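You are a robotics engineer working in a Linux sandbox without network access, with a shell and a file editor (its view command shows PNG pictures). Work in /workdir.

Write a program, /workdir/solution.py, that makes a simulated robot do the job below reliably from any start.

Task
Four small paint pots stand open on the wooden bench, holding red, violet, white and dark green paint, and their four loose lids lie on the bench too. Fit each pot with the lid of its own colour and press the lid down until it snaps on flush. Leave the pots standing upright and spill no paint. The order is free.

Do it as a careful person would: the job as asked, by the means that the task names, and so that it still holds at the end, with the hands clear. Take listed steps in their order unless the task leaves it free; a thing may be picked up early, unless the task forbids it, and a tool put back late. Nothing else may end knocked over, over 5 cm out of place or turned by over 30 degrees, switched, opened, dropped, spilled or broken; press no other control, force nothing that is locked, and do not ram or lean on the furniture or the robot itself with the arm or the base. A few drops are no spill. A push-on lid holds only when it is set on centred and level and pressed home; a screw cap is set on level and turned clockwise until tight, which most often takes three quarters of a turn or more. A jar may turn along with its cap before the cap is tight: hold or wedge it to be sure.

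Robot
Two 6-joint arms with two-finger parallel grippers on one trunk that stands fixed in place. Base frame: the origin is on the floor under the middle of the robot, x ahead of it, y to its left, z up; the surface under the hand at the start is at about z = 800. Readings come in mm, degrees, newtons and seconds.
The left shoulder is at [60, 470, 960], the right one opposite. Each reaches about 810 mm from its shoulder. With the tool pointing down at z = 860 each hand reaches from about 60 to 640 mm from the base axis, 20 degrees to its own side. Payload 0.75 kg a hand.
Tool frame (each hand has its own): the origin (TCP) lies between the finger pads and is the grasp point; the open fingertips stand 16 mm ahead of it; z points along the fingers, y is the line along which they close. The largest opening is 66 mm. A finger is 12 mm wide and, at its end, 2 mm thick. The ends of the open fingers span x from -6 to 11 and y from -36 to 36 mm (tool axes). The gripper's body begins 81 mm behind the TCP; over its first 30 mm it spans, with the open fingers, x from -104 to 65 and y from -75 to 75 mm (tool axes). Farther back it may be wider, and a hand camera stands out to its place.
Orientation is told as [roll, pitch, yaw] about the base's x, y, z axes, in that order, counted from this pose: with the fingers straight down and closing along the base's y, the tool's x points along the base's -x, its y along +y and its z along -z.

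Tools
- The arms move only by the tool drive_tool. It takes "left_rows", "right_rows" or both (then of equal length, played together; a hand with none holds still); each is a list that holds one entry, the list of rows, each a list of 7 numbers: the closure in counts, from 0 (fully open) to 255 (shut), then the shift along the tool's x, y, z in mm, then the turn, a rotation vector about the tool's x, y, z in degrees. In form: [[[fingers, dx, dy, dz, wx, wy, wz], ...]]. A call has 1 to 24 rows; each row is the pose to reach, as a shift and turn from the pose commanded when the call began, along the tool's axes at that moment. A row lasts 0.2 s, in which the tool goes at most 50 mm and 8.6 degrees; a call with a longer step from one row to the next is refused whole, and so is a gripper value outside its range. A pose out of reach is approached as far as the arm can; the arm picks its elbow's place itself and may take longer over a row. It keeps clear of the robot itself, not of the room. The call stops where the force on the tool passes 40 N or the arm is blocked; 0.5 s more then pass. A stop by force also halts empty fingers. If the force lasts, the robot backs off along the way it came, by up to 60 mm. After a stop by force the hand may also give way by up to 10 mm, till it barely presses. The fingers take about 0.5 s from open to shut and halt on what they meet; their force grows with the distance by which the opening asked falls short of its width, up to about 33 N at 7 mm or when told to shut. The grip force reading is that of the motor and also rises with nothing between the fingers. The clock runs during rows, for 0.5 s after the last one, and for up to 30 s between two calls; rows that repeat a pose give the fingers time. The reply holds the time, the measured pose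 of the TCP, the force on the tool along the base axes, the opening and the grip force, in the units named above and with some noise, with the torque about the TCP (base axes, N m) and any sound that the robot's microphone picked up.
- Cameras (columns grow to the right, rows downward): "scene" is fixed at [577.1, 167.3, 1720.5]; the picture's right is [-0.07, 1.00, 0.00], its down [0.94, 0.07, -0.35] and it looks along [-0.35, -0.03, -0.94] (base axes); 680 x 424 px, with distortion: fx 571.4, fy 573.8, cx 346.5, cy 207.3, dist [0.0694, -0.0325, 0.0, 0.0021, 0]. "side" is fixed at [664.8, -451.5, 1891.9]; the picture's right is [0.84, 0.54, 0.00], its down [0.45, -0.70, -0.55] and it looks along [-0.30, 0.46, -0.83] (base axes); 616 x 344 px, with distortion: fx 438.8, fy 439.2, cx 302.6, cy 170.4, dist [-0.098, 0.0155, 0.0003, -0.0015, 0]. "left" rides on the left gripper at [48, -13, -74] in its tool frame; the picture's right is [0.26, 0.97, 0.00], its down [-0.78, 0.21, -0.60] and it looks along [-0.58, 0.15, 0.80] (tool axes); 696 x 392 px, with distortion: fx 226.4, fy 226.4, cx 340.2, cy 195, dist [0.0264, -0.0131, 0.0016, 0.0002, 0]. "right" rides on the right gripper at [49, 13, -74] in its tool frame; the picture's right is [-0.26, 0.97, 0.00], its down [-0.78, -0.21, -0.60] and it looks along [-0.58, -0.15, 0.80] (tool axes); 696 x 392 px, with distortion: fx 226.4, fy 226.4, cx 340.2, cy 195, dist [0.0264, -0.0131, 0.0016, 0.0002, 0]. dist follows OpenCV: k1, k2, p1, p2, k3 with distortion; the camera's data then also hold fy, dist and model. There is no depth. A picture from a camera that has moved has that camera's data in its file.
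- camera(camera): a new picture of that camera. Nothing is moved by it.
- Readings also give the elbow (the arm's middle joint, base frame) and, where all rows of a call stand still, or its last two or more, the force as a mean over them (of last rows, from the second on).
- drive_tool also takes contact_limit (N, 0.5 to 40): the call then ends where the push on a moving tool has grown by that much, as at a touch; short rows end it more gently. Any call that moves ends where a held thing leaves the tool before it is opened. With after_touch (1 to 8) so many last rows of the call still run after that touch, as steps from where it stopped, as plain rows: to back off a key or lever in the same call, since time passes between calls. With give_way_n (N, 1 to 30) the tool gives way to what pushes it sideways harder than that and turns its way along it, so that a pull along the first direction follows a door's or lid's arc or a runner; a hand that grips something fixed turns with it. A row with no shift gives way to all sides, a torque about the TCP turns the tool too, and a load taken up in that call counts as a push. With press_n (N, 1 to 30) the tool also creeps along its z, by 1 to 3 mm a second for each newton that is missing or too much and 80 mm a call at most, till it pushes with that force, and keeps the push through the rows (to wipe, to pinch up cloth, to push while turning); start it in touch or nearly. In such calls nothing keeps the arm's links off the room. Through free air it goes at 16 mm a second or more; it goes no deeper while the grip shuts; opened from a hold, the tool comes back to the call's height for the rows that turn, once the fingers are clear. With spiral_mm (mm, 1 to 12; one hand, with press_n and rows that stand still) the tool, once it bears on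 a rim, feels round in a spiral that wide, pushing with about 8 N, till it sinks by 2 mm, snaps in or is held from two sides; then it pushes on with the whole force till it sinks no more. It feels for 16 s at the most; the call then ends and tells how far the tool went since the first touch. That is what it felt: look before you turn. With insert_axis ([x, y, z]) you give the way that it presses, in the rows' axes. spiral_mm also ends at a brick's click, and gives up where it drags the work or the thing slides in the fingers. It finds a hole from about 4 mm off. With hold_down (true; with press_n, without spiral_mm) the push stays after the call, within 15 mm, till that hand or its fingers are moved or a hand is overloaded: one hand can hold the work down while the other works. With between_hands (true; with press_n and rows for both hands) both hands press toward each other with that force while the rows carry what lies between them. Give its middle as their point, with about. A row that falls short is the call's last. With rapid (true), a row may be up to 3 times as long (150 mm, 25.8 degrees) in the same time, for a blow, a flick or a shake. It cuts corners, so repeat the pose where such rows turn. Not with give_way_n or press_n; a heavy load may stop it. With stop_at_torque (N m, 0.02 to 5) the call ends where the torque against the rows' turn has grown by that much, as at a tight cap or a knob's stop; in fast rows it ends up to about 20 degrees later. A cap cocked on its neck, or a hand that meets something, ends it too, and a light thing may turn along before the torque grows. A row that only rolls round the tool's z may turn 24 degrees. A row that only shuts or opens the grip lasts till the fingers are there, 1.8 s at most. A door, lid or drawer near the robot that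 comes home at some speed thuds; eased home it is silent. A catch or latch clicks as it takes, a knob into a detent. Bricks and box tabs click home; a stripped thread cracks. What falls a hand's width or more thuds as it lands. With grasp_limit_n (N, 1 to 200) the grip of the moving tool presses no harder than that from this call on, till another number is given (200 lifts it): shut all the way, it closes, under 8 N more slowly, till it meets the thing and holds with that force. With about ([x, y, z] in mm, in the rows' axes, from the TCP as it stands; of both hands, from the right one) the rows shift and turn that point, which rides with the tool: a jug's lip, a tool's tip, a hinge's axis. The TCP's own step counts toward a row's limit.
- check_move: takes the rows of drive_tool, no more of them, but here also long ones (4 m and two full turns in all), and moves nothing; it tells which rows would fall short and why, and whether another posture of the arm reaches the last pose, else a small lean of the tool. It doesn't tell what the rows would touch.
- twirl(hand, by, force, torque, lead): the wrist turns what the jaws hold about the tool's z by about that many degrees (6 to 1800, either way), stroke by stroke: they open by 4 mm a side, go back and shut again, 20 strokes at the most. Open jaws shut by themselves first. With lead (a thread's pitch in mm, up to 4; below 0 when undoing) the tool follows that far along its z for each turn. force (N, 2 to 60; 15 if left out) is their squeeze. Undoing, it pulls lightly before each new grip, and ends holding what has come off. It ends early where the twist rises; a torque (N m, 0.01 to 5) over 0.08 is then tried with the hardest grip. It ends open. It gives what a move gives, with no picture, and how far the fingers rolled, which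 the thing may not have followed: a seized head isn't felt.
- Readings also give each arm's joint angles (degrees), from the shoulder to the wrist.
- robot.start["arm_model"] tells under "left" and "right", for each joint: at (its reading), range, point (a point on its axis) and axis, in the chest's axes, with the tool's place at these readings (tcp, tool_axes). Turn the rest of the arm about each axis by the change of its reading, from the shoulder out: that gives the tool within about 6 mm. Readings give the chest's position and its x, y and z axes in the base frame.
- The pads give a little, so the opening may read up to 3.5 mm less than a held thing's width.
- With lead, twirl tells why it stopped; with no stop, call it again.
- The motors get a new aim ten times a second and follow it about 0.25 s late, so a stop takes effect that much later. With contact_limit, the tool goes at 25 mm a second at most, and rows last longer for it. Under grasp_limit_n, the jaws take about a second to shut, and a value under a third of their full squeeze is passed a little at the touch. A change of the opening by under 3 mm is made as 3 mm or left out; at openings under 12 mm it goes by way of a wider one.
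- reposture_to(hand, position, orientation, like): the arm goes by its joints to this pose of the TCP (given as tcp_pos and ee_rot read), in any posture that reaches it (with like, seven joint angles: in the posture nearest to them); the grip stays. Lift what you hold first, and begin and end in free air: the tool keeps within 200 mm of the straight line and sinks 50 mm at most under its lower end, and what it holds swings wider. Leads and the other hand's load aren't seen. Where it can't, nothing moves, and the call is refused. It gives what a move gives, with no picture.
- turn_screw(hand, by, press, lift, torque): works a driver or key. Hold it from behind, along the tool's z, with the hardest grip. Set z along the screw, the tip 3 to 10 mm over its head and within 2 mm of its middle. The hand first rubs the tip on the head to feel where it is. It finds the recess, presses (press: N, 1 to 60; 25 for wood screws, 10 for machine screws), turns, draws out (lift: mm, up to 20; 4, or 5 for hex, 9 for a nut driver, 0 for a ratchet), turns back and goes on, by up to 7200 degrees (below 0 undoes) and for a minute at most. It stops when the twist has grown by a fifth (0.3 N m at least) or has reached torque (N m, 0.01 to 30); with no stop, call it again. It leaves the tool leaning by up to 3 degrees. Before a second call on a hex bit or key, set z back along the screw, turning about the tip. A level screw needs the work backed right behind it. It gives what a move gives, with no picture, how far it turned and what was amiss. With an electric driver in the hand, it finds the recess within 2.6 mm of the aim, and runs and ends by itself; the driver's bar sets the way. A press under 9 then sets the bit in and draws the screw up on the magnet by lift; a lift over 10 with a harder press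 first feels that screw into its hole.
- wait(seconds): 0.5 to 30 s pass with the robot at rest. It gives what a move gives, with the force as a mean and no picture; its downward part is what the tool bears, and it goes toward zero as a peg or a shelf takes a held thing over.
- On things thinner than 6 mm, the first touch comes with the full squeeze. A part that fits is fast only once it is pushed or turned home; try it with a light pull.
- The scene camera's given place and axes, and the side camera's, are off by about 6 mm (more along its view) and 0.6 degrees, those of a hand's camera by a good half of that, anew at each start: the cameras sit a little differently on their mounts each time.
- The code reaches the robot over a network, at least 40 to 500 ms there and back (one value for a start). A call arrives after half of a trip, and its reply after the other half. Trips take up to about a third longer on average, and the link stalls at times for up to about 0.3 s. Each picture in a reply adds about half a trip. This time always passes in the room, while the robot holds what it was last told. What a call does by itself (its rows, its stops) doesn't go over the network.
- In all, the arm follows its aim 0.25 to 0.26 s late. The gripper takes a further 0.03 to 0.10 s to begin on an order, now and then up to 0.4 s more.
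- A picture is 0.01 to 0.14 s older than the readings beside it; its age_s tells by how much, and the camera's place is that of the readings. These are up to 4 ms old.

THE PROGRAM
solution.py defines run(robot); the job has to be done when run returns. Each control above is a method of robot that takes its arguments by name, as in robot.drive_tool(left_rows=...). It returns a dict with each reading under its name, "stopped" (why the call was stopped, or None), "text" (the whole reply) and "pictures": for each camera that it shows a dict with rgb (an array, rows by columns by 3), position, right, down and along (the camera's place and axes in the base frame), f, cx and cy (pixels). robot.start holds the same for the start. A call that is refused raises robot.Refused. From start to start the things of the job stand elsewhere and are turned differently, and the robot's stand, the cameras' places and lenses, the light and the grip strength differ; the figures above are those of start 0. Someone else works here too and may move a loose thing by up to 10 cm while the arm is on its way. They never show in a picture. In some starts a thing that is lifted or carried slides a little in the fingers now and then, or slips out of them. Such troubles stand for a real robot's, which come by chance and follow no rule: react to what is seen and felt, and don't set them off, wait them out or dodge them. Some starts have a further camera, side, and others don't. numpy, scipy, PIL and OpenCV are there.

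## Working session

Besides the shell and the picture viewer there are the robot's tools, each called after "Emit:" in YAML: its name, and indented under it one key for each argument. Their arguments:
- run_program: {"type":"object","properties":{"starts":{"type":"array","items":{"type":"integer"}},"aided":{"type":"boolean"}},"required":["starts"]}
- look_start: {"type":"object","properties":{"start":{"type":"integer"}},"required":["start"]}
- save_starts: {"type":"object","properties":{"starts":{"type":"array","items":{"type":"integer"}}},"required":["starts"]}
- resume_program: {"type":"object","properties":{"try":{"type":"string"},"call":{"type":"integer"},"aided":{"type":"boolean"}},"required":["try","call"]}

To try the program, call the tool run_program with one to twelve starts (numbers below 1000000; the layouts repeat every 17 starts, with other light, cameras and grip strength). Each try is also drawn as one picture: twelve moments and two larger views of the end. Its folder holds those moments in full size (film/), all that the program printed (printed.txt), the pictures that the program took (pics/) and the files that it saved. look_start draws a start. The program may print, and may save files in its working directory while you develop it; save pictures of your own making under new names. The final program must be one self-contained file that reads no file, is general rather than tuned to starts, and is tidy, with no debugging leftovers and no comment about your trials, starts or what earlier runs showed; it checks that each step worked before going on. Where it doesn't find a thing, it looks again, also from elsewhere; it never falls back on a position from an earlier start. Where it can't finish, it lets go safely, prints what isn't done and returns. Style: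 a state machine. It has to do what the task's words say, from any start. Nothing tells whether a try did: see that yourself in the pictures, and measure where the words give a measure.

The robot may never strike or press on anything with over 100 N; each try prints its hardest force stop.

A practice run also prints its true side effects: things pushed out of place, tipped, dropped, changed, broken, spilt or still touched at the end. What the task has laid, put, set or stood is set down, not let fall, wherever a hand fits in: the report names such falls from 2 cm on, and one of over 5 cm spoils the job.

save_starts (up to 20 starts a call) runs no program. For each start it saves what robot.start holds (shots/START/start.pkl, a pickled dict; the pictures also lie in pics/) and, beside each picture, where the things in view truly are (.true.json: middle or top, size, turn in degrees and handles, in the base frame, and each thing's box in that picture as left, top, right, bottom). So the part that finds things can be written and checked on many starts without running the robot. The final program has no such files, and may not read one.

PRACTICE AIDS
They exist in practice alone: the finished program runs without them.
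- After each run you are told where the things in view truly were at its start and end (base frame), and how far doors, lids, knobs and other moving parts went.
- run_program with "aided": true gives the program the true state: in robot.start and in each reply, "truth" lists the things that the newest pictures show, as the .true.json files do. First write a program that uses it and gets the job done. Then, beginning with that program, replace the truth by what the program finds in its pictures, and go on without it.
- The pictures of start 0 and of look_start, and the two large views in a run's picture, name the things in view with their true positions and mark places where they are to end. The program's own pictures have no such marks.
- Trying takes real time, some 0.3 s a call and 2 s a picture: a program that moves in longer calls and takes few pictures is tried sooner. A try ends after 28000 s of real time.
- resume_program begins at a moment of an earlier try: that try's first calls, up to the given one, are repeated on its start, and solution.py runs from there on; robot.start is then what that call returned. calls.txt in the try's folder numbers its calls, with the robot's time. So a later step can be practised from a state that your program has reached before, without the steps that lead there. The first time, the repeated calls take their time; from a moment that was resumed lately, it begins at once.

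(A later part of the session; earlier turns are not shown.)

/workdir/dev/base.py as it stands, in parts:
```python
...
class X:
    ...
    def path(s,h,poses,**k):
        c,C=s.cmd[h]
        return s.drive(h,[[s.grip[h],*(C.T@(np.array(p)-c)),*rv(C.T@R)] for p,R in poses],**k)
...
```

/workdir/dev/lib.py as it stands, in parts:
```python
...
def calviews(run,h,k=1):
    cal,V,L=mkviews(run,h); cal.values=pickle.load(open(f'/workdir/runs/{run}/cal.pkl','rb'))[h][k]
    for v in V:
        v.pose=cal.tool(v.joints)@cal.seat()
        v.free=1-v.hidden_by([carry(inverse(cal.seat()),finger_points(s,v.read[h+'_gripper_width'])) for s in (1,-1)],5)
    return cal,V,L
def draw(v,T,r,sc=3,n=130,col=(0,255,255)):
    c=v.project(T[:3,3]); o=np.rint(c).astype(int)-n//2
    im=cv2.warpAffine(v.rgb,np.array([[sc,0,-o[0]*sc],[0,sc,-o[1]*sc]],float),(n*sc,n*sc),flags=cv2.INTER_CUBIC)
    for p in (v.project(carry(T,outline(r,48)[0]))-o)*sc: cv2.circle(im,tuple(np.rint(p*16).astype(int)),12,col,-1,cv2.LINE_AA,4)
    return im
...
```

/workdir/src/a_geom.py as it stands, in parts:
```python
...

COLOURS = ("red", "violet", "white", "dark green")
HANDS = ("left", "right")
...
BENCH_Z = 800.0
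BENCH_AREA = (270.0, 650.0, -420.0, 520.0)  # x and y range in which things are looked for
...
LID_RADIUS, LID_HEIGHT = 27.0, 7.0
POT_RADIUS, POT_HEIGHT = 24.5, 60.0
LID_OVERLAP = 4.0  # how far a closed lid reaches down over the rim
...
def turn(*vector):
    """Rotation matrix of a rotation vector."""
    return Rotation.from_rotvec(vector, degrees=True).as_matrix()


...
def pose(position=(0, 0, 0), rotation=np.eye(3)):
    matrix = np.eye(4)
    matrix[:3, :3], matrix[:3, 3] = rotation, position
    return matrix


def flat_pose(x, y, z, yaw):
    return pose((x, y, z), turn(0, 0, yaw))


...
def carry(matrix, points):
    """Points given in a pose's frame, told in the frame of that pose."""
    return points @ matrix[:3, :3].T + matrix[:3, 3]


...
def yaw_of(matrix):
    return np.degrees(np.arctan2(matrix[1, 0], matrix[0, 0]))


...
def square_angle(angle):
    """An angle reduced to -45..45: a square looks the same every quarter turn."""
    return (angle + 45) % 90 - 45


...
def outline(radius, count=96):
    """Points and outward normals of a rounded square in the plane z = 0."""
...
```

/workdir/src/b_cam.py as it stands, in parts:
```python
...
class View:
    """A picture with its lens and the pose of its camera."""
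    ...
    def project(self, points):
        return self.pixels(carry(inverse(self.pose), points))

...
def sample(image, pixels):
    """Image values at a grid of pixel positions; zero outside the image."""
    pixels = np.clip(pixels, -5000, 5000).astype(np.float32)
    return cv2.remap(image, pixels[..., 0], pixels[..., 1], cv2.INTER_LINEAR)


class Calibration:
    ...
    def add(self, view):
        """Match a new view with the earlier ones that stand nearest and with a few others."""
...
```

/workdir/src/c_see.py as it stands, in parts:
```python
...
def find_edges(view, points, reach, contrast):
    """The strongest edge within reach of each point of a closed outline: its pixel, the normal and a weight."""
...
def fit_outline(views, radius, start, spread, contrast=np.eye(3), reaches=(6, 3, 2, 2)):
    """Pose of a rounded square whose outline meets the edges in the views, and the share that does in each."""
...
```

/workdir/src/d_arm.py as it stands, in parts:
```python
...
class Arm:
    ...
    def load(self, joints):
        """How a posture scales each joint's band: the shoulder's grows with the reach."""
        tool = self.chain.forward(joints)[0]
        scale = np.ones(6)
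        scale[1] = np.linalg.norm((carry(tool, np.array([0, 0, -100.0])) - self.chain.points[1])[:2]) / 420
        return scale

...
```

View /tmp/c.png

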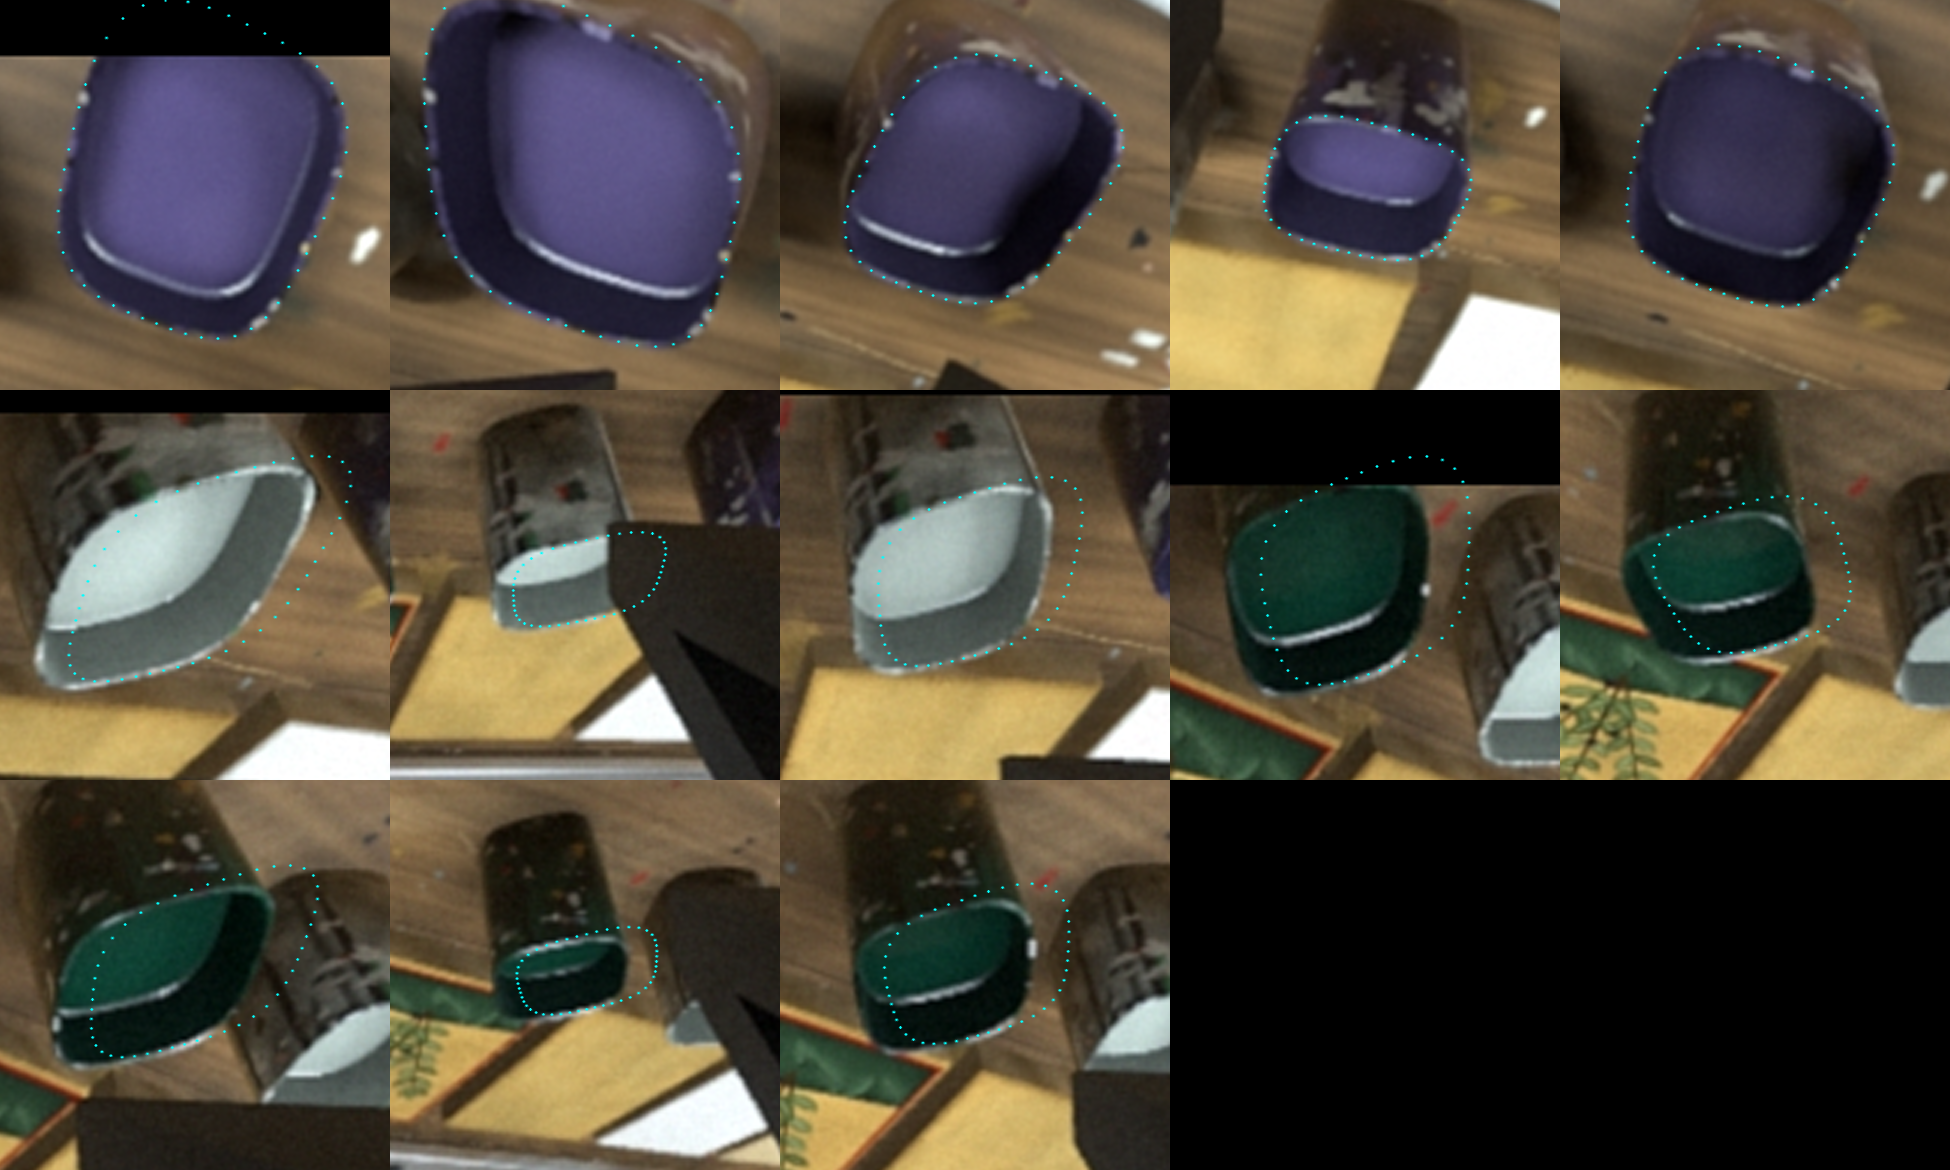

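```bash
cd /workdir; cat >> src/c_see.py <<'E'


# ---------------------------------------------------------------- finding things

@dataclass(frozen=True)
class Shape:
    """The top outline of a kind of thing."""
    radius: float
    height: float


LOOSE_LID = Shape(LID_RADIUS, BENCH_Z + LID_HEIGHT)
OPEN_POT = Shape(POT_RADIUS, BENCH_Z + POT_HEIGHT)
CLOSED_POT = Shape(LID_RADIUS, BENCH_Z + POT_HEIGHT + LID_HEIGHT - LID_OVERLAP)

# Tints (log of red and of blue over green), counted from the tint of the bench.
TINTS = {"red": (1.2, 0.45), "violet": (-0.15, 0.8), "white": (-0.33, 0.33), "dark green": (-1.05, 0.15), None: (0.0, 0.0)}


def level_grid(area, height, step=1.0):
    x, y = np.meshgrid(np.arange(area[0], area[1], step), np.arange(area[2], area[3], step), indexing="ij")
    return np.stack([x, y, np.full(x.shape, height)], -1)


def edge_map(views, grid):
    """Edge directions (as complex numbers of twice the angle) on a level grid, and how well it is seen."""
    edges, cover = np.zeros(grid.shape[:2], complex), np.zeros(grid.shape[:2])
    for view in views:
        pixels = view.project(grid)
        flat = cv2.GaussianBlur(sample(view.rgb.astype(np.float32), pixels), (0, 0), 0.9)
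        along_x, along_y = np.gradient(flat, axis=(0, 1))
        sight = view.pose[:3, 3] - grid
        sharpness = np.minimum(view.focus[0] * sight[..., 2] / (sight ** 2).sum(-1), 1.0) ** 2
        weight = cv2.erode(sample(view.free, pixels), np.ones((7, 7), np.uint8)) * sharpness
        edges += weight * ((along_x + 1j * along_y) ** 2).sum(-1) / ((along_x ** 2 + along_y ** 2).sum(-1) + 30)
        cover += weight
    return edges / (cover + 0.15), cover


def outline_peaks(views, shape, area):
    """Poses at which the views show the outline of a shape, the clearest first, each with its score."""
    margin = 34
    grid = level_grid(np.add(area, [-margin, margin, -margin, margin]), shape.height)
    edges = edge_map(views, grid)[0]
    parts = edges.real.astype(np.float32), edges.imag.astype(np.float32)
    rim, normals = outline(shape.radius, 360)
    yaws, scores = np.arange(-45, 45, 7.5), []
    for yaw in yaws:
        x, y, _ = np.rint(rim @ turn(0, 0, yaw).T).astype(int).T + margin
        template = np.zeros((2 * margin + 1,) * 2, complex)
        np.add.at(template, (x, y), ((normals[:, 0] + 1j * normals[:, 1]) * np.exp(1j * np.radians(yaw))) ** 2 / len(rim))
        scores.append(sum(cv2.filter2D(part, -1, kernel.astype(np.float32)) for part, kernel in zip(parts, (template.real, template.imag))))
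    inner = np.s_[margin:-margin, margin:-margin]
    best, turns = np.max(scores, 0)[inner], np.argmax(scores, 0)[inner]
    peaks = np.argwhere((best == ndimage.maximum_filter(best, 41)) & (best > 0.15))
    found = [(flat_pose(*grid[inner][i, j], yaws[turns[i, j]]), best[i, j]) for i, j in peaks]
    return sorted(found, key=lambda peak: -peak[1])


def tint(colour):
    logs = np.log(colour + 8.0)
    return logs[[0, 2]] - logs[1]


def colours_at(view, points):
    pixels = view.project(points.reshape(1, -1, 3))
    return sample(view.rgb, pixels)[sample(view.free, pixels) > 0].astype(float)


def tint_of(views, place):
    """Tint within an outline, counted from the bench's, leaving out what glares."""
    inside = carry(place, level_grid((-14, 15, -14, 15), 0.0, 2.0))
    bench = level_grid((300, 530, -400, 500), BENCH_Z, 8.0)
    tints = []
    for view in views:
        seen, wood = colours_at(view, inside), colours_at(view, bench)
        if len(seen) > 80 and len(wood) > 20:
            tints.append(tint(np.percentile(seen, 35, 0)) - tint(np.median(wood, 0)))
    return np.median(tints, 0) if tints else np.zeros(2)
E
cat > dev/t6.py <<'E'
from lib import *
import os
for run in sys.argv[1:]:
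  T=pickle.load(open(f'/workdir/runs/{run}/T.pkl','rb')) if os.path.exists(f'/workdir/runs/{run}/T.pkl') else None
  for h in HANDS:
    cal,V,L=calviews(run,h,0)
    if T is None: T={t['name']:t for v in V for t in v.truth or []}
    TT=T|{t['name']:t for v in V for t in v.truth or []}
    W=[v for v in V if v.joints[2]>35][:8]; t0=time.time()
    for sh,kind in ((LOOSE_LID,'pot lid'),(OPEN_POT,'paint pot'),(CLOSED_POT,'zz')):
        s=''
        for P,sc in outline_peaks(W,sh,BENCH_AREA)[:6]:
            n=min((n for n in TT if 'pot' in n),key=lambda n:np.linalg.norm(P[:2,3]-TT[n]['centre'][:2])); d=np.linalg.norm(P[:2,3]-TT[n]['centre'][:2])
            t=tint_of(W,P); s+=f" {n[:3] if d<20 and kind in n else '???'} {sc:.2f}({t[0]:.2f},{t[1]:.2f})"
        print(run[4:],h[0],kind[-3:],s)
  print(time.time()-t0)
E
cd dev; python3 t6.py 012_start0 012_start6 012_start7 012_start10 011_start2 011_start4 011_start5
```

```text
start0 l lid  vio 0.84(-0.12,0.66) red 0.72(0.83,0.25) dar 0.67(-0.90,0.07) whi 0.38(-0.27,0.23) ??? 0.37(-0.00,-0.03) ??? 0.36(-0.22,0.24)
start0 l pot  vio 0.68(-0.10,0.69) red 0.67(1.12,0.19) whi 0.64(-0.29,0.21) dar 0.51(-0.90,0.04) ??? 0.36(0.77,0.25) ??? 0.34(-0.70,0.09)
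start0 l zz  ??? 0.41(1.21,0.17) ??? 0.37(-0.29,0.21) ??? 0.35(-0.11,0.68) ??? 0.33(-0.90,0.08) ??? 0.25(-0.47,-0.08) ??? 0.25(-0.23,-0.09)
start0 r lid  whi 0.86(-0.27,0.25) dar 0.77(-0.89,0.09) red 0.40(0.99,0.16) ??? 0.36(-0.26,0.23) ??? 0.36(-0.00,-0.29) ??? 0.35(-0.50,-0.06)
start0 r pot  dar 0.75(-1.08,0.06) whi 0.65(-0.29,0.24) ??? 0.46(-0.27,0.25) ??? 0.35(-0.11,-0.28) vio 0.32(-0.11,0.71) ??? 0.30(-0.78,0.10)
start0 r zz  ??? 0.40(-1.04,0.05) ??? 0.34(-0.28,0.25) ??? 0.32(-0.01,-0.03) ??? 0.30(-0.14,-0.27) ??? 0.30(-0.01,-0.31) ??? 0.29(-0.17,-0.26)
5.231001377105713
start6 l lid  vio 0.83(-0.12,0.67) red 0.66(0.96,0.20) ??? 0.40(0.02,0.11) ??? 0.36(-0.10,0.69) ??? 0.35(-0.24,0.28) ??? 0.34(-0.12,0.04)
start6 l pot  vio 0.70(-0.11,0.70) red 0.65(1.16,0.15) whi 0.63(-0.29,0.23) ??? 0.43(-0.13,0.66) ??? 0.30(0.89,0.22) ??? 0.28(-0.08,-0.24)
start6 l zz  ??? 0.38(-0.10,0.72) ??? 0.34(1.18,0.16) ??? 0.30(-0.30,0.22) ??? 0.27(-0.13,0.63) ??? 0.26(-0.08,-0.24) ??? 0.25(-0.02,-0.04)
start6 r lid  whi 0.85(-0.27,0.25) dar 0.77(-0.87,0.08) red 0.72(1.02,0.17) ??? 0.38(-0.27,0.23) ??? 0.38(-1.04,0.06) ??? 0.38(0.06,0.27)
start6 r pot  dar 0.77(-1.11,0.06) vio 0.67(-0.10,0.68) whi 0.65(-0.27,0.22) ??? 0.44(-0.81,0.09) ??? 0.36(-0.27,0.25) ??? 0.31(0.95,0.19)
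start6 r zz  ??? 0.41(-1.08,0.06) ??? 0.36(-0.27,0.24) ??? 0.33(-0.10,0.69) ??? 0.28(-0.04,-0.25) ??? 0.26(-0.27,0.25) ??? 0.25(-0.21,0.28)
5.2343456745147705
start7 l lid  vio 0.83(-0.11,0.66) red 0.76(0.96,0.19) dar 0.70(-0.89,0.08) whi 0.43(-0.25,0.28) ??? 0.39(-1.02,0.04) ??? 0.39(0.00,-0.03)
start7 l pot  red 0.72(1.10,0.18) vio 0.65(-0.11,0.68) whi 0.61(-0.30,0.22) dar 0.58(-0.97,0.07) ??? 0.36(-0.11,0.63) ??? 0.35(-0.25,0.27)
start7 l zz  ??? 0.42(1.18,0.19) ??? 0.34(-0.10,0.68) ??? 0.31(-0.12,0.64) ??? 0.30(-0.30,0.22) ??? 0.30(-1.13,0.07) ??? 0.29(-0.82,0.10)
start7 r lid  whi 0.86(-0.27,0.25) dar 0.75(-0.89,0.09) red 0.41(0.98,0.19) ??? 0.37(-0.69,-0.00) ??? 0.36(-0.50,-0.06) ??? 0.35(-0.01,0.00)
start7 r pot  dar 0.76(-1.33,0.07) whi 0.64(-0.29,0.26) vio 0.53(-0.11,0.69) ??? 0.37(-0.04,-0.39) ??? 0.35(-0.82,0.10) ??? 0.34(0.53,0.11)
start7 r zz  ??? 0.41(-0.30,0.25) ??? 0.38(-1.16,0.10) ??? 0.32(-0.12,0.68) ??? 0.31(0.01,-0.37) ??? 0.29(-0.08,-0.37) ??? 0.27(-0.03,-0.01)
5.532883644104004
start10 l lid  vio 0.83(-0.12,0.66) red 0.74(0.97,0.20) dar 0.63(-0.87,0.09) ??? 0.39(-0.02,-0.03) ??? 0.36(-0.01,-0.02) ??? 0.36(-0.23,0.26)
start10 l pot  vio 0.67(-0.13,0.68) red 0.65(1.18,0.21) whi 0.61(-0.30,0.22) dar 0.44(-0.89,0.04) ??? 0.39(-0.77,0.10) ??? 0.32(-0.30,-0.11)
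start10 l zz  ??? 0.38(1.19,0.16) ??? 0.35(-0.82,0.09) ??? 0.34(-0.11,0.69) ??? 0.30(-0.30,0.22) ??? 0.26(-0.32,-0.10) ??? 0.23(-0.90,0.06)
start10 r lid  whi 0.86(-0.28,0.27) dar 0.76(-0.85,0.10) red 0.73(1.00,0.21) vio 0.53(-0.12,0.67) ??? 0.32(-0.01,-0.01) ??? 0.30(-0.03,-0.28)
start10 r pot  whi 0.62(-0.30,0.25) dar 0.62(-1.20,0.09) vio 0.38(-0.13,0.71) ??? 0.33(0.94,0.21) ??? 0.30(-0.81,0.10) ??? 0.27(-0.28,0.26)
start10 r zz  ??? 0.37(-1.32,0.08) ??? 0.29(-0.30,0.26) ??? 0.25(-0.72,0.11) ??? 0.24(0.94,0.23) ??? 0.24(-0.15,-0.23) ??? 0.23(-0.14,-0.15)
6.006657838821411
start2 l lid  vio 0.85(-0.12,0.67) red 0.69(0.95,0.22) dar 0.50(-0.93,0.08) ??? 0.35(-0.22,0.26) ??? 0.35(-0.23,0.27) ??? 0.34(-0.30,0.21)
start2 l pot  vio 0.73(-0.12,0.69) red 0.62(1.15,0.19) whi 0.58(-0.30,0.21) ??? 0.34(-0.12,0.66) ??? 0.33(-0.14,0.11) ??? 0.28(-0.77,0.10)
start2 l zz  ??? 0.43(-0.10,0.71) ??? 0.39(1.16,0.20) ??? 0.32(-0.29,0.24) ??? 0.30(-0.13,0.11) ??? 0.29(-0.01,-0.00) ??? 0.27(-0.11,0.66)
start2 r lid  whi 0.84(-0.26,0.26) dar 0.80(-0.93,0.09) red 0.64(1.05,0.22) ??? 0.39(-1.21,0.06) ??? 0.36(-0.06,-0.25) ??? 0.34(-0.51,-0.06)
start2 r pot  dar 0.75(-1.18,0.08) whi 0.59(-0.28,0.25) vio 0.56(-0.08,0.71) ??? 0.31(-0.86,0.10) ??? 0.29(-0.03,-0.25) ??? 0.29(-0.27,0.26)
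start2 r zz  ??? 0.45(-1.27,0.06) ??? 0.29(-0.11,0.70) ??? 0.28(-0.03,-0.24) ??? 0.25(-0.25,0.25) ??? 0.24(-0.28,0.25) ??? 0.24(0.91,0.24)
4.964042663574219
start4 l lid  vio 0.84(-0.11,0.66) red 0.65(0.92,0.21) ??? 0.39(1.12,0.15) ??? 0.37(-0.27,0.24) ??? 0.36(-0.23,0.26) dar 0.35(-0.97,0.06)
start4 l pot  vio 0.68(-0.11,0.68) whi 0.66(-0.28,0.24) red 0.61(1.10,0.15) ??? 0.34(0.83,0.23) ??? 0.34(-0.12,0.65) ??? 0.28(-0.05,0.07)
start4 l zz  ??? 0.38(1.13,0.16) ??? 0.35(-0.11,0.68) ??? 0.35(-0.29,0.24) ??? 0.27(0.87,0.20) ??? 0.26(-0.23,0.26) ??? 0.25(-0.12,0.65)
start4 r lid  whi 0.84(-0.27,0.26) dar 0.79(-0.89,0.08) red 0.65(1.01,0.21) ??? 0.40(-1.14,0.06) ??? 0.37(-0.01,0.03) ??? 0.37(-0.52,-0.05)
start4 r pot  dar 0.77(-1.19,0.08) whi 0.61(-0.28,0.23) vio 0.47(-0.12,0.67) ??? 0.34(-0.80,0.10) ??? 0.31(-0.28,0.26) ??? 0.29(-0.15,-0.26)
start4 r zz  ??? 0.47(-1.26,0.06) ??? 0.33(-0.28,0.23) ??? 0.29(-0.14,0.62) ??? 0.27(0.96,0.21) ??? 0.26(-0.09,-0.25) ??? 0.26(-0.27,0.26)
5.2160351276397705
start5 l lid  vio 0.82(-0.12,0.66) ??? 0.58(1.21,0.18) red 0.57(0.98,0.19) ??? 0.35(-0.23,0.26) ??? 0.32(-0.11,0.03) ??? 0.31(-0.10,0.70)
start5 l pot  vio 0.77(-0.10,0.69) red 0.66(1.20,0.17) whi 0.51(-0.30,0.21) ??? 0.36(-0.12,0.64) ??? 0.32(0.94,0.20) ??? 0.25(-0.13,0.12)
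start5 l zz  ??? 0.40(1.19,0.19) ??? 0.35(-0.11,0.69) ??? 0.30(-0.30,0.22) ??? 0.30(0.86,0.21) ??? 0.28(-0.13,0.61) ??? 0.24(-0.11,0.11)
start5 r lid  whi 0.84(-0.26,0.25) dar 0.77(-0.92,0.07) red 0.76(1.03,0.19) vio 0.47(-0.11,0.64) ??? 0.36(-0.06,-0.27) ??? 0.35(-0.50,-0.07)
start5 r pot  dar 0.79(-1.20,0.07) whi 0.60(-0.27,0.24) vio 0.59(-0.10,0.71) ??? 0.35(0.95,0.18) ??? 0.34(-0.82,0.08) ??? 0.33(-0.11,0.64)
start5 r zz  ??? 0.40(-1.21,0.05) ??? 0.34(-0.11,0.72) ??? 0.33(0.92,0.19) ??? 0.31(-0.11,0.58) ??? 0.30(-0.28,0.24) ??? 0.25(-0.25,0.25)
5.009155035018921
```

```bash
cd /workdir/dev; cat > t7.py <<'E'
from lib import *
import lib
items=[]
for run in ('012_start0','012_start6','012_start7','012_start10'):
  T=pickle.load(open(f'/workdir/runs/{run}/T.pkl','rb'))
  for h in HANDS:
    cal,V,L=calviews(run,h)
    for c in COLOURS:
      for kind,nm,sh in (('pot',' paint pot',OPEN_POT),('lid',' pot lid',LOOSE_LID)):
        W=[v for v in V if v.tag==c+' '+kind and v.joints[2]>30]
        if not W: continue
        A=[v for v in V if v.tag=='cal' and v.joints[2]>35]
        x,y=T[c+nm]['centre'][:2]
        pk=outline_peaks(W,sh,(x-60,x+60,y-60,y+60)); P=outline_peaks(W+A,sh,(x-25,x+25,y-25,y+25))[0][0]
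        print(run,c,kind,[round(s,2) for _,s in pk[:2]],(pk[0][0]-P)[:2,3],round(square_angle(yaw_of(pk[0][0])-yaw_of(P))),'single',[round(outline_peaks([v],sh,(x-20,x+20,y-20,y+20))[0][1],2) if outline_peaks([v],sh,(x-20,x+20,y-20,y+20)) else 0 for v in W])
        for v in W+A: v.read=v.truth=None
        items.append((run,h,c,kind,P,[v.__dict__ for v in W],[v.__dict__ for v in A],T[c+nm]))
pickle.dump(items,open('/tmp/items.pkl','wb'))
E
python3 t7.py | grep -v "start6\|start10"; cat > t8.py <<'E'
from lib import *
def mk(d): v=View.__new__(View); v.__dict__=d; return v
I=[(r,h,c,k,P,[mk(d) for d in W],[mk(d) for d in A],t) for r,h,c,k,P,W,A,t in pickle.load(open('/tmp/items.pkl','rb'))]
AX={'red':(150,20,25),'violet':(80,70,130),'white':(120,128,126),'dark green':(15,70,50)}
def con(c,K): a=np.array(AX[c],float); a/=np.linalg.norm(a); return np.eye(3)-K*np.outer(a,a)
if __name__=='__main__':
 for kind,R0 in (('pot',24.5),('lid',27)):
  for K in ((0,.8) if kind=='pot' else (0,)):
   for c in COLOURS:
    D=[];Z=[]
    for r,h,cc,k,P,W,A,t in I:
        if cc!=c or k!=kind: continue
        M=con(c,K); Q,sh=fit_outline(W+A,R0,P,[9,9,9,.01,.01,9],M); Z.append(Q[2,3])
        rim,nr=outline(R0,160); pts=carry(Q,rim); nw=nr@Q[:3,:3].T
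        for v in W+A:
            px,n,w=find_edges(v,pts,2.5,M); g=((v.project(pts+nw)-v.project(pts))*n).sum(1); e=((px-v.project(pts))*n).sum(1)/g
            d=pts-v.pose[:3,3]; far=np.degrees(np.arctan2((d*nw).sum(1),-d[:,2]))
            D+=[np.c_[np.arange(160)%40,far,e,w][(w>.5)&(abs(g)>1)]]
    D=np.vstack(D); ph=np.minimum(D[:,0],39-D[:,0])
    print(kind,K,c,'z',np.array(Z),'\n   shape',np.array([np.median(D[(ph>=a)&(ph<a+4),2]) for a in range(0,20,4)]),'side',np.array([np.median(D[(D[:,1]>=a)&(D[:,1]<a+15),2]) for a in range(-45,60,15)]),'mad',np.median(abs(D[:,2]-np.median(D[:,2]))).round(2))
E
python3 t8.py 2>/dev/null
```

```text
012_start0 red pot [np.float32(0.7), np.float32(0.17)] [0. 0.] 0 single [np.float32(0.71), np.float32(0.56), np.float32(0.56), np.float32(0.64), np.float32(0.65)]
012_start0 red lid [np.float32(0.69), np.float32(0.22)] [0. 0.] 0 single [np.float32(0.64), np.float32(0.65)]
012_start0 violet pot [np.float32(0.69), np.float32(0.24)] [0. 0.] 8 single [np.float32(0.66), np.float32(0.53), np.float32(0.62), np.float32(0.6), np.float32(0.66)]
012_start0 violet lid [np.float32(0.78), np.float32(0.22)] [0. 0.] 0 single [np.float32(0.74), np.float32(0.73)]
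012_start0 white pot [np.float32(0.64), np.float32(0.31)] [ 0. -1.] 8 single [np.float32(0.26), np.float32(0.59), np.float32(0.37), np.float32(0.55), np.float32(0.58)]
012_start0 white lid [np.float32(0.44), np.float32(0.25)] [0. 0.] 0 single [np.float32(0.19), np.float32(0.43)]
012_start0 dark green pot [np.float32(0.79), np.float32(0.28)] [0. 0.] 0 single [np.float32(0.52), np.float32(0.76), np.float32(0.51), np.float32(0.61), np.float32(0.76)]
012_start0 dark green lid [np.float32(0.53), np.float32(0.36)] [ 0. -1.] 0 single [np.float32(0.4), np.float32(0.49)]
012_start7 red pot [np.float32(0.72), np.float32(0.27)] [0. 0.] 0 single [np.float32(0.68), np.float32(0.55), np.float32(0.6), np.float32(0.62), np.float32(0.7)]
012_start7 red lid [np.float32(0.69), np.float32(0.28)] [0. 0.] 0 single [np.float32(0.64), np.float32(0.64)]
012_start7 violet pot [np.float32(0.7), np.float32(0.24)] [ 0. -1.] 8 single [np.float32(0.47), np.float32(0.55), np.float32(0.64), np.float32(0.66), np.float32(0.68)]
012_start7 violet lid [np.float32(0.79), np.float32(0.31)] [0. 0.] 0 single [np.float32(0.75), np.float32(0.72)]
012_start7 white pot [np.float32(0.66), np.float32(0.27)] [0. 0.] 0 single [np.float32(0.61), np.float32(0.26), np.float32(0.57)]
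012_start7 white lid [np.float32(0.42), np.float32(0.3)] [1. 0.] 0 single [0, np.float32(0.41)]
012_start7 dark green pot [np.float32(0.72), np.float32(0.23)] [0. 0.] 0 single [np.float32(0.51), np.float32(0.67), np.float32(0.58), np.float32(0.47), np.float32(0.57)]
012_start7 dark green lid [np.float32(0.37), np.float32(0.26)] [1. 0.] 0 single [0, np.float32(0.37)]
pot 0 red z [858.93 858.15 858.33 858.14] 
   shape [-0.14 -0.13 -0.18 -0.14  0.  ] side [-0.34 -0.23 -0.27 -0.1   0.02  0.12  0.13] mad 0.38
pot 0 violet z [856.99 858.79 858.4  858.86] 
   shape [-0.33 -0.21 -0.16 -0.2  -0.21] side [-0.69 -0.2  -0.1  -0.32 -0.05 -0.32 -0.38] mad 0.46
pot 0 white z [859.29 858.54 859.58 859.64] 
   shape [-0.25 -0.21 -0.15 -0.1   0.03] side [-0.01 -0.06 -0.34 -0.25 -0.05 -0.22 -0.25] mad 0.44
pot 0 dark green z [858.43 857.83 858.77 858.36] 
   shape [-0.29 -0.22 -0.13 -0.14 -0.19] side [-0.38 -0.33 -0.29 -0.2  -0.07  0.08  0.02] mad 0.36
pot 0.8 red z [858.84 858.38 858.4  858.08] 
   shape [-0.13 -0.11 -0.19 -0.14  0.02] side [-0.27 -0.48 -0.22 -0.09  0.07  0.14  0.16] mad 0.39
pot 0.8 violet z [857.52 859.1  858.49 858.87] 
   shape [-0.22 -0.07 -0.08 -0.08 -0.04] side [-0.54  0.07 -0.11 -0.13  0.07 -0.12 -0.39] mad 0.37
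pot 0.8 white z [860.48 859.67 861.03 859.9 ] 
   shape [-0.01  0.04  0.11  0.14  0.14] side [0.1  0.1  0.13 0.04 0.09 0.08 0.07] mad 0.22
pot 0.8 dark green z [858.97 858.   858.97 858.45] 
   shape [-0.27 -0.21 -0.15 -0.11 -0.14] side [-0.35 -0.55 -0.24 -0.16 -0.04  0.13  0.04] mad 0.34
lid 0 red z [806.24 806.48 806.5  807.47] 
   shape [-0.09 -0.16 -0.14 -0.04  0.09] side [  nan -0.08 -0.06 -0.07 -0.05 -0.01   nan] mad 0.19
lid 0 violet z [806.47 806.72 806.65 806.76] 
   shape [-0.11 -0.14 -0.08 -0.02  0.07] side [  nan -0.14 -0.07 -0.06 -0.02 -0.03   nan] mad 0.13
lid 0 white z [806.95 806.92 807.1  807.05] 
   shape [-0.1  -0.07 -0.01  0.03  0.07] side [  nan -0.06  0.01 -0.03  0.01 -0.04 -0.  ] mad 0.11
lid 0 dark green z [806.79 806.64 807.07 806.35] 
   shape [-0.12 -0.14 -0.09  0.01  0.08] side [-0.23 -0.06 -0.07 -0.07 -0.03 -0.03   nan] mad 0.14
```

```bash
cd /workdir/dev; cat > t9.py <<'E'
from t8 import *
g=np.ones(3)/3**.5
def own(W,P):
    pts=carry(P,level_grid((-14,15,-14,15),0.,2.)); s=np.vstack([colours_at(v,pts) for v in W]); a=np.percentile(s,35,0); return a/np.linalg.norm(a)
def var(name,a):
    if name=='plain': return np.eye(3)
    if name=='own': return np.eye(3)-.85*np.outer(a,a)
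    if name=='grey': return np.eye(3)-.85*np.outer(g,g)
    u,s,_=np.linalg.svd(np.c_[a,g]); k=np.where(np.r_[s,0]>.08,.15,1); return u*k*(1.5)
for name in ('plain','own','grey','both'):
   for c in COLOURS:
    D=[];Z=[];E=[];F=[]
    for r,h,cc,k,P,W,A,t in I:
        if cc!=c or k!='pot': continue
        M=var(name,own(W,P)); Q,sh=fit_outline(W+A,24.5,P,[9,9,9,.01,.01,9],M); Z.append(Q[2,3]); F.append((Q,W,M))
    for Q,W,M in F:
        Q=Q.copy(); Q[2,3]=np.mean(Z)
        for v in W:
            S,s=fit_outline([v],24.5,Q,[9,9,.01,.01,.01,9],M,(3,2,2)); d=Q[:3,3]-v.pose[:3,3]; u=d[:2]/np.linalg.norm(d[:2]); e=(S-Q)[:2,3]
            if sample(v.free,v.project(carry(Q,outline(24.5)[0]))[None]).mean()>.85: E.append([e@u,u[0]*e[1]-u[1]*e[0],square_angle(yaw_of(S)-yaw_of(Q)),s[0]])
    print(name,c[:5],'z',np.array(Z),len(E),np.mean(E,0),np.std(E,0))
E
python3 t9.py
```

```text
plain red z [858.93 858.15 858.33 858.14] 18 [ 0.14  0.02 -0.35  0.74] [0.43 0.19 0.94 0.04]
plain viole z [856.99 858.79 858.4  858.86] 16 [0.33 0.11 0.41 0.76] [0.6  0.22 1.36 0.09]
plain white z [859.29 858.54 859.58 859.64] 11 [-0.01 -0.1   0.63  0.7 ] [0.49 0.3  1.88 0.08]
plain dark  z [858.43 857.83 858.77 858.36] 16 [ 0.28 -0.04  0.68  0.78] [0.4  0.24 1.77 0.11]
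own red z [858.83 858.38 858.45 858.08] 18 [ 0.14  0.02 -0.24  0.72] [0.37 0.15 1.   0.05]
own viole z [857.64 859.19 858.73 858.86] 16 [ 0.24  0.11 -0.12  0.73] [0.42 0.16 0.99 0.08]
own white z [860.46 859.8  861.02 859.85] 11 [-0.27  0.04  0.17  0.76] [0.79 0.09 1.05 0.08]
own dark  z [858.99 858.05 859.08 858.46] 16 [ 0.22 -0.03  0.34  0.75] [0.36 0.23 1.12 0.07]
grey red z [859.36 859.09 859.13 858.49] 18 [0.03 0.02 0.16 0.63] [0.36 0.13 0.48 0.08]
grey viole z [859.56 859.57 859.7  859.31] 16 [0.02 0.05 0.08 0.79] [0.16 0.16 0.52 0.05]
grey white z [860.51 859.76 861.37 859.94] 11 [-0.31  0.05  0.02  0.77] [0.92 0.15 0.82 0.08]
grey dark  z [859.56 858.98 859.68 859.4 ] 16 [ 0.04 -0.   -0.15  0.72] [0.27 0.13 0.44 0.09]
both red z [859.07 858.41 858.72 858.32] 18 [ 0.18  0.03 -0.22  0.67] [0.36 0.13 0.58 0.06]
both viole z [857.48 859.35 858.68 858.8 ] 16 [0.24 0.08 0.29 0.67] [0.34 0.21 1.4  0.1 ]
both white z [860.48 859.81 861.26 859.89] 11 [-0.3   0.04  0.08  0.84] [0.86 0.13 0.92 0.07]
both dark  z [859.34 858.54 859.07 858.74] 16 [ 0.12 -0.03  0.23  0.73] [0.28 0.17 1.22 0.08]
```

```bash
cd /workdir/dev; cat > t10.py <<'E'
from t8 import *
g=np.ones(3)/3**.5; ims=[]
for K in (.5,.7,.85,.95):
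    M=np.eye(3)-K*np.outer(g,g)
    for r,h,cc,k,P,W,A,t in I:
        if cc!='white' or k!='pot': continue
        Q,sh=fit_outline(W+A,24.5,P,[9,9,9,.01,.01,9],M); print(K,r,Q[:3,3],round(yaw_of(Q),1),end=' | '); Q[2,3]=859.5
        Q=fit_outline(A,24.5,Q,[9,9,.01,.01,.01,9],M)[0]; print('cal',Q[:2,3],'stn',fit_outline(W,24.5,Q,[9,9,.01,.01,.01,9],M)[0][:2,3],end='')
        for v in W:
            if sample(v.free,v.project(carry(Q,outline(24.5)[0]))[None]).mean()<.85: continue
            S,s=fit_outline([v],24.5,Q,[9,9,.01,.01,.01,9],M,(3,2,2)); print((S-Q)[:2,3].round(1),end='')
            if K==.85:
                im=draw(v,S,24.5,sc=3,n=140); px,n,w=find_edges(v,carry(S,outline(24.5,160)[0]),2,M); o=np.rint(v.project(S[:3,3])).astype(int)-70
                for p,ww in zip((px-o)*3,w): cv2.circle(im,tuple(np.rint(p*16).astype(int)),12,(int(255*ww),0,int(255*(1-ww))),-1,cv2.LINE_AA,4)
                ims.append(im)
        print()
grid(ims[:8],4)
E
python3 t10.py
```

```text
0.5 012_start0 [460.63  11.06 859.57] -25.5 | cal [460.46  11.61] stn [460.51  10.86][ 0.5 -0.6][-0.4  0.1][-0.1  0.7]
0.5 012_start6 [489.65 -18.29 859.12] -29.8 | cal [489.48 -18.32] stn [489.19 -18.73][-0.3 -0.5][-0.2 -0.5][0.1 0.2]
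0.5 012_start7 [529.5   65.71 860.11] 17.2 | cal [530.59  66.26] stn [529.78  66.12][-0.6 -0. ][-0.6 -0.2]
0.5 012_start10 [498.52  28.93 859.86] -27.9 | cal [498.74  29.13] stn [498.74  29.11][ 0.1 -0. ][ 0.4 -0.2][-0.  -0.1]
0.7 012_start0 [459.71  10.81 860.54] -26.3 | cal [460.24  11.72] stn [460.1   11.41][ 0.7 -0.7][-0.3  0.5][0.1 0.5]
0.7 012_start6 [489.35 -18.59 859.73] -31.6 | cal [489.68 -18.37] stn [489.32 -18.67][-0.5 -0.5][-0.4 -0.4][0.1 0.5]
0.7 012_start7 [529.07  65.38 860.69] 17.4 | cal [530.48  66.3 ] stn [529.94  66.15][-0.7  0.1][-0.4 -0.2]
0.7 012_start10 [498.43  28.89 859.94] -28.0 | cal [498.67  29.16] stn [498.84  29.18][ 0.2 -0.1][ 0.3 -0.3][-0.  -0.1]
0.85 012_start0 [459.76  10.75 860.51] -25.8 | cal [460.28  11.62] stn [460.08  11.51][ 0.4 -0.4][-0.1  0.6][-0.2  0.1]
0.85 012_start6 [489.38 -18.67 859.76] -32.0 | cal [489.72 -18.43] stn [489.46 -18.58][-0.4 -0.4][-0.4 -0.4][-0.1  0.2]
0.85 012_start7 [528.4   64.88 861.37] 19.5 | cal [530.02  66.38] stn [530.05  66.21][-0.1  0.1][ 0.1 -0.2]
0.85 012_start10 [498.44  28.9  859.94] -28.1 | cal [498.64  29.19] stn [498.77  29.21][ 0.2 -0.1][-0.2 -0.4][-0.  -0.1]
0.95 012_start0 [459.79  10.67 860.54] -25.7 | cal [460.33  11.56] stn [460.14  11.43][ 0.3 -0.1][0.2 0.5][-0.3 -0.1]
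0.95 012_start6 [489.34 -18.74 859.83] -32.4 | cal [489.7  -18.45] stn [489.52 -18.59][-0.3 -0.4][-0.4 -0.5][-0.1  0. ]
0.95 012_start7 [528.07  64.44 861.74] 21.3 | cal [529.41  66.45] stn [530.42  66.2 ][0.7 0.2][ 1. -0.]
0.95 012_start10 [498.45  28.91 859.95] -28.1 | cal [498.65  29.22] stn [498.79  29.24][ 0.3 -0.1][-0.2 -0.5][-0.  -0.1]
```

View /tmp/c.png

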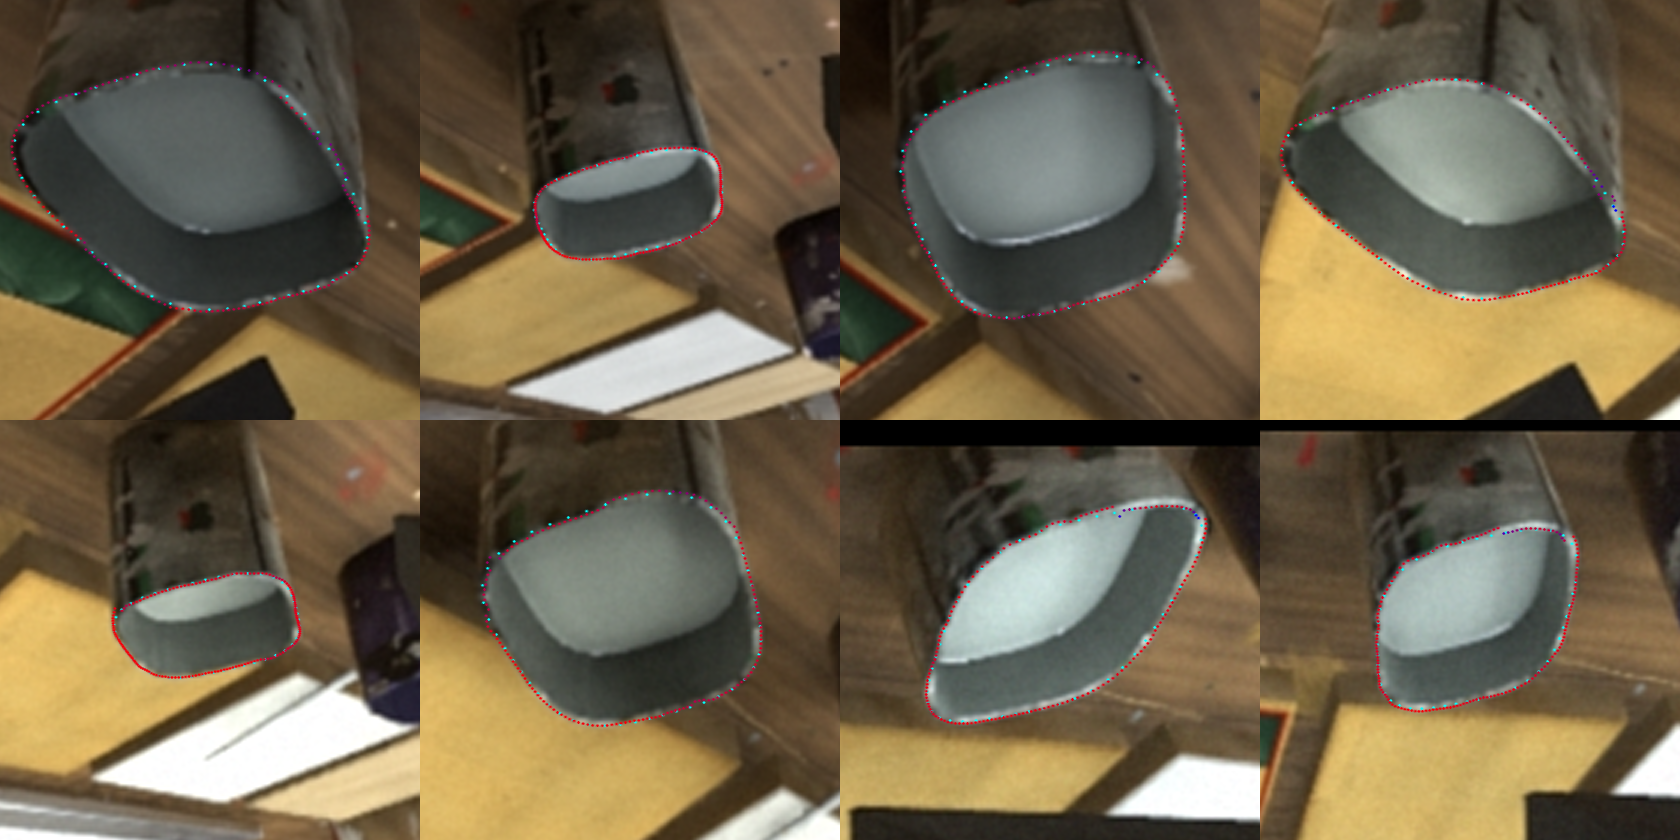

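```bash
cd /workdir/dev; python3 - <<'E'
import pickle,numpy as np,glob,json
L=pickle.load(open('lay.pkl','rb')); k=list(L)[0]; print(type(L[k]), str(L[k])[:300])
A={}
for f in glob.glob('../shots/*/pics/*.true.json'):
    d=json.load(open(f)); d=d if isinstance(d,list) else d.get('things',d)
    for t in d: A.setdefault(t['name'],[]).append(t)
for n,v in A.items():
    c=np.array([t.get('centre') or t.get('top') for t in v]); print(n,c.min(0),c.max(0),v[0].get('size'))
for f in sorted(glob.glob('../shots/*/start.pkl'))[:8]:
    s=pickle.load(open(f,'rb')); print(s['chest position'],np.round(s['arm_model']['left']['point'][1],1),s['left_tcp_pos'],s['right_tcp_pos'])
E
cat base.py | head -40
```

```text
<class 'dict'> {'red paint pot': ([466.0, 250.0, 830.0], -172.0), 'violet paint pot': ([467.0, 94.0, 830.0], -2.0), 'white paint pot': ([482.0, -12.0, 830.0], 148.0), 'dark green paint pot': ([453.0, -145.0, 830.0], -123.0), 'dark green pot lid': ([370.0, -70.0, 804.0], -90.0), 'white pot lid': ([370.0, -190.0, 80
red paint pot [369. 175. 830.] [514. 381. 830.] [49.0, 49.0, 60.0]
violet paint pot [445.   7. 830.] [528. 225. 830.] [49.0, 49.0, 60.0]
white paint pot [ 440. -187.  830.] [518.  84. 830.] [49.0, 49.0, 60.0]
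dark green paint pot [ 369. -272.  830.] [533. -12. 830.] [49.0, 49.0, 60.0]
dark green pot lid [370. -70. 804.] [420.  30. 804.] [54.0, 54.0, 7.0]
white pot lid [ 370. -190.  804.] [420. -90. 804.] [54.0, 54.0, 7.0]
red pot lid [369.  50. 804.] [420. 150. 804.] [54.0, 54.0, 7.0]
violet pot lid [370. 170. 804.] [420. 270. 804.] [54.0, 54.0, 7.0]
finished olive panel [ 615. -115.  809.] [665. -15. 809.] [120.0, 160.0, 18.0]
fine brush [390.  34. 803.] [520. 251. 817.] [186.0, 6.0, 6.0]
agate burnisher [ 518. -310.  806.] [ 568. -210.  806.] [176.0, 12.0, 12.0]
gilded panel [615.  25. 809.] [665. 125. 809.] [120.0, 160.0, 18.0]
varnish brush [ 547. -323.  806.] [ 597. -223.  806.] [225.0, 12.0, 12.0]
bole brush [ 575. -320.  805.] [ 625. -220.  805.] [220.0, 11.0, 11.0]
drying rack [630. 520. 850.] [680. 570. 850.] [240.0, 200.0, 100.0]
flat gesso brush [ 625. -320.  808.] [ 675. -220.  808.] [220.0, 51.0, 17.0]
gessoed panel [615. 165. 809.] [665. 265. 809.] [120.0, 160.0, 18.0]
gilding drawer [469.  57. 670.] [519. 157. 670.] None
bare lime panel [615. 305. 809.] [665. 405. 809.] [120.0, 160.0, 18.0]
card drawer [ 469. -248.  670.] [ 519. -198.  670.] None
gesso lid [ 725. -190.  858.] [ 725. -140.  858.] [89.0, 89.0, 11.0]
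brush drawer [469. 462. 670.] [519. 462. 670.] None
[0.2, -0.1, 960.2] [ 60. 470.   0.] [301.2, 186.7, 1097.4] [346.3, -74.0, 1039.0]
[0.1, 0.1, 960.1] [ 60. 470.   0.] [415.5, 338.8, 1031.4] [287.3, -39.3, 1059.5]
[-0.0, -0.1, 959.9] [ 60. 470.   0.] [378.4, 273.7, 1057.7] [283.0, -65.1, 1086.1]
[-0.1, -0.1, 959.9] [ 60. 470.   0.] [324.8, 142.0, 1011.7] [328.0, -132.1, 1041.1]
[-0.0, -0.1, 960.1] [ 60. 470.   0.] [260.7, 127.9, 1099.6] [326.9, -136.5, 1011.4]
[-0.0, 0.0, 959.9] [ 60. 470.   0.] [336.3, 249.2, 1111.1] [281.1, -70.2, 1049.2]
[-0.2, -0.0, 960.0] [ 60. 470.   0.] [352.8, 290.0, 1073.6] [348.5, -63.8, 1032.4]
[0.0, -0.2, 959.9] [ 60. 470.   0.] [310.6, 171.4, 1100.9] [332.3, -122.0, 1010.5]
import numpy as np, pickle, time, cv2
from scipy.spatial.transform import Rotation as Rot
np.set_printoptions(precision=1,suppress=True,linewidth=200)
R0=np.diag([-1.,1.,-1.])
def rpy2R(r): return Rot.from_euler('xyz',r,degrees=True).as_matrix()@R0
def R2rpy(R): return Rot.from_matrix(R@R0).as_euler('xyz',degrees=True)
def rv(R): return Rot.from_matrix(R).as_rotvec(degrees=True)
def RV(v): return Rot.from_rotvec(v,degrees=True).as_matrix()
class X:
    def __init__(s,robot):
        s.r=robot; s.last=robot.start; s.log=[]; s.grip={'left':0,'right':0}; s.shots=[]
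        s.cmd={h:s.pose(h) for h in s.grip}
    def pose(s,h): return np.array(s.last[h+'_tcp_pos']),rpy2R(s.last[h+'_ee_rot'])
    def show(s,h,tag=''):
        l=s.last; p,R=s.pose(h); c,C=s.cmd[h]
        extra=[t for t in l['text'].split('\n') if not t.startswith(('t:','left_','right_','chest','left joints','right joints'))]
        print(tag,'t',l['t'],p,l[h+'_ee_rot'],'err',p-c,rv(R@C.T),'F',l[h+'_contact_force'],'M',l[h+'_moment'],'w',l[h+'_gripper_width'],l[h+'_gripper_force'],l['stopped'] or '',extra or '')
    def drive(s,h,rows,**k):
        s.last=s.r.drive_tool(**{h+'_rows':[[[float(v) for v in r] for r in rows]]},**k)
        c,C=s.cmd[h]; r=np.array(rows[-1],float)
        s.cmd[h]=(c+C@r[1:4],C@RV(r[4:7]))
        if s.last['stopped'] or 'press_n' in k: s.cmd[h]=s.pose(h)
        return s.last
    def path(s,h,poses,**k):
        c,C=s.cmd[h]
        return s.drive(h,[[s.grip[h],*(C.T@(np.array(p)-c)),*rv(C.T@R)] for p,R in poses],**k)
    def to(s,h,P,Rt=None,step=25,astep=6,hold=0,**k):
        c,C=s.cmd[h]; Rt=C if Rt is None else Rt
        d=np.array(P,float)-c; w=rv(Rt@C.T)
        n=int(max(1,np.ceil(np.linalg.norm(d)/step),np.ceil(np.linalg.norm(w)/astep)))
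        n=min(n,24-hold)
        ps=[(c+d*i/n,RV(w*i/n)@C) for i in range(1,n+1)]
        return s.path(h,ps+[ps[-1]]*hold,**k)
    def by(s,h,d,w=(0,0,0),**k):
        c,C=s.cmd[h]; return s.to(h,c+d,RV(w)@C,**k)
    def wait(s,t): s.last=s.r.wait(seconds=t)
    def shot(s,c,tag=''):
        r=s.r.camera(camera=c); r['read']={k:v for k,v in s.last.items() if k not in ('pictures','truth','arm_model')}
        s.shots.append((tag,c,r)); return r
    def truth(s,name,r=None):
```

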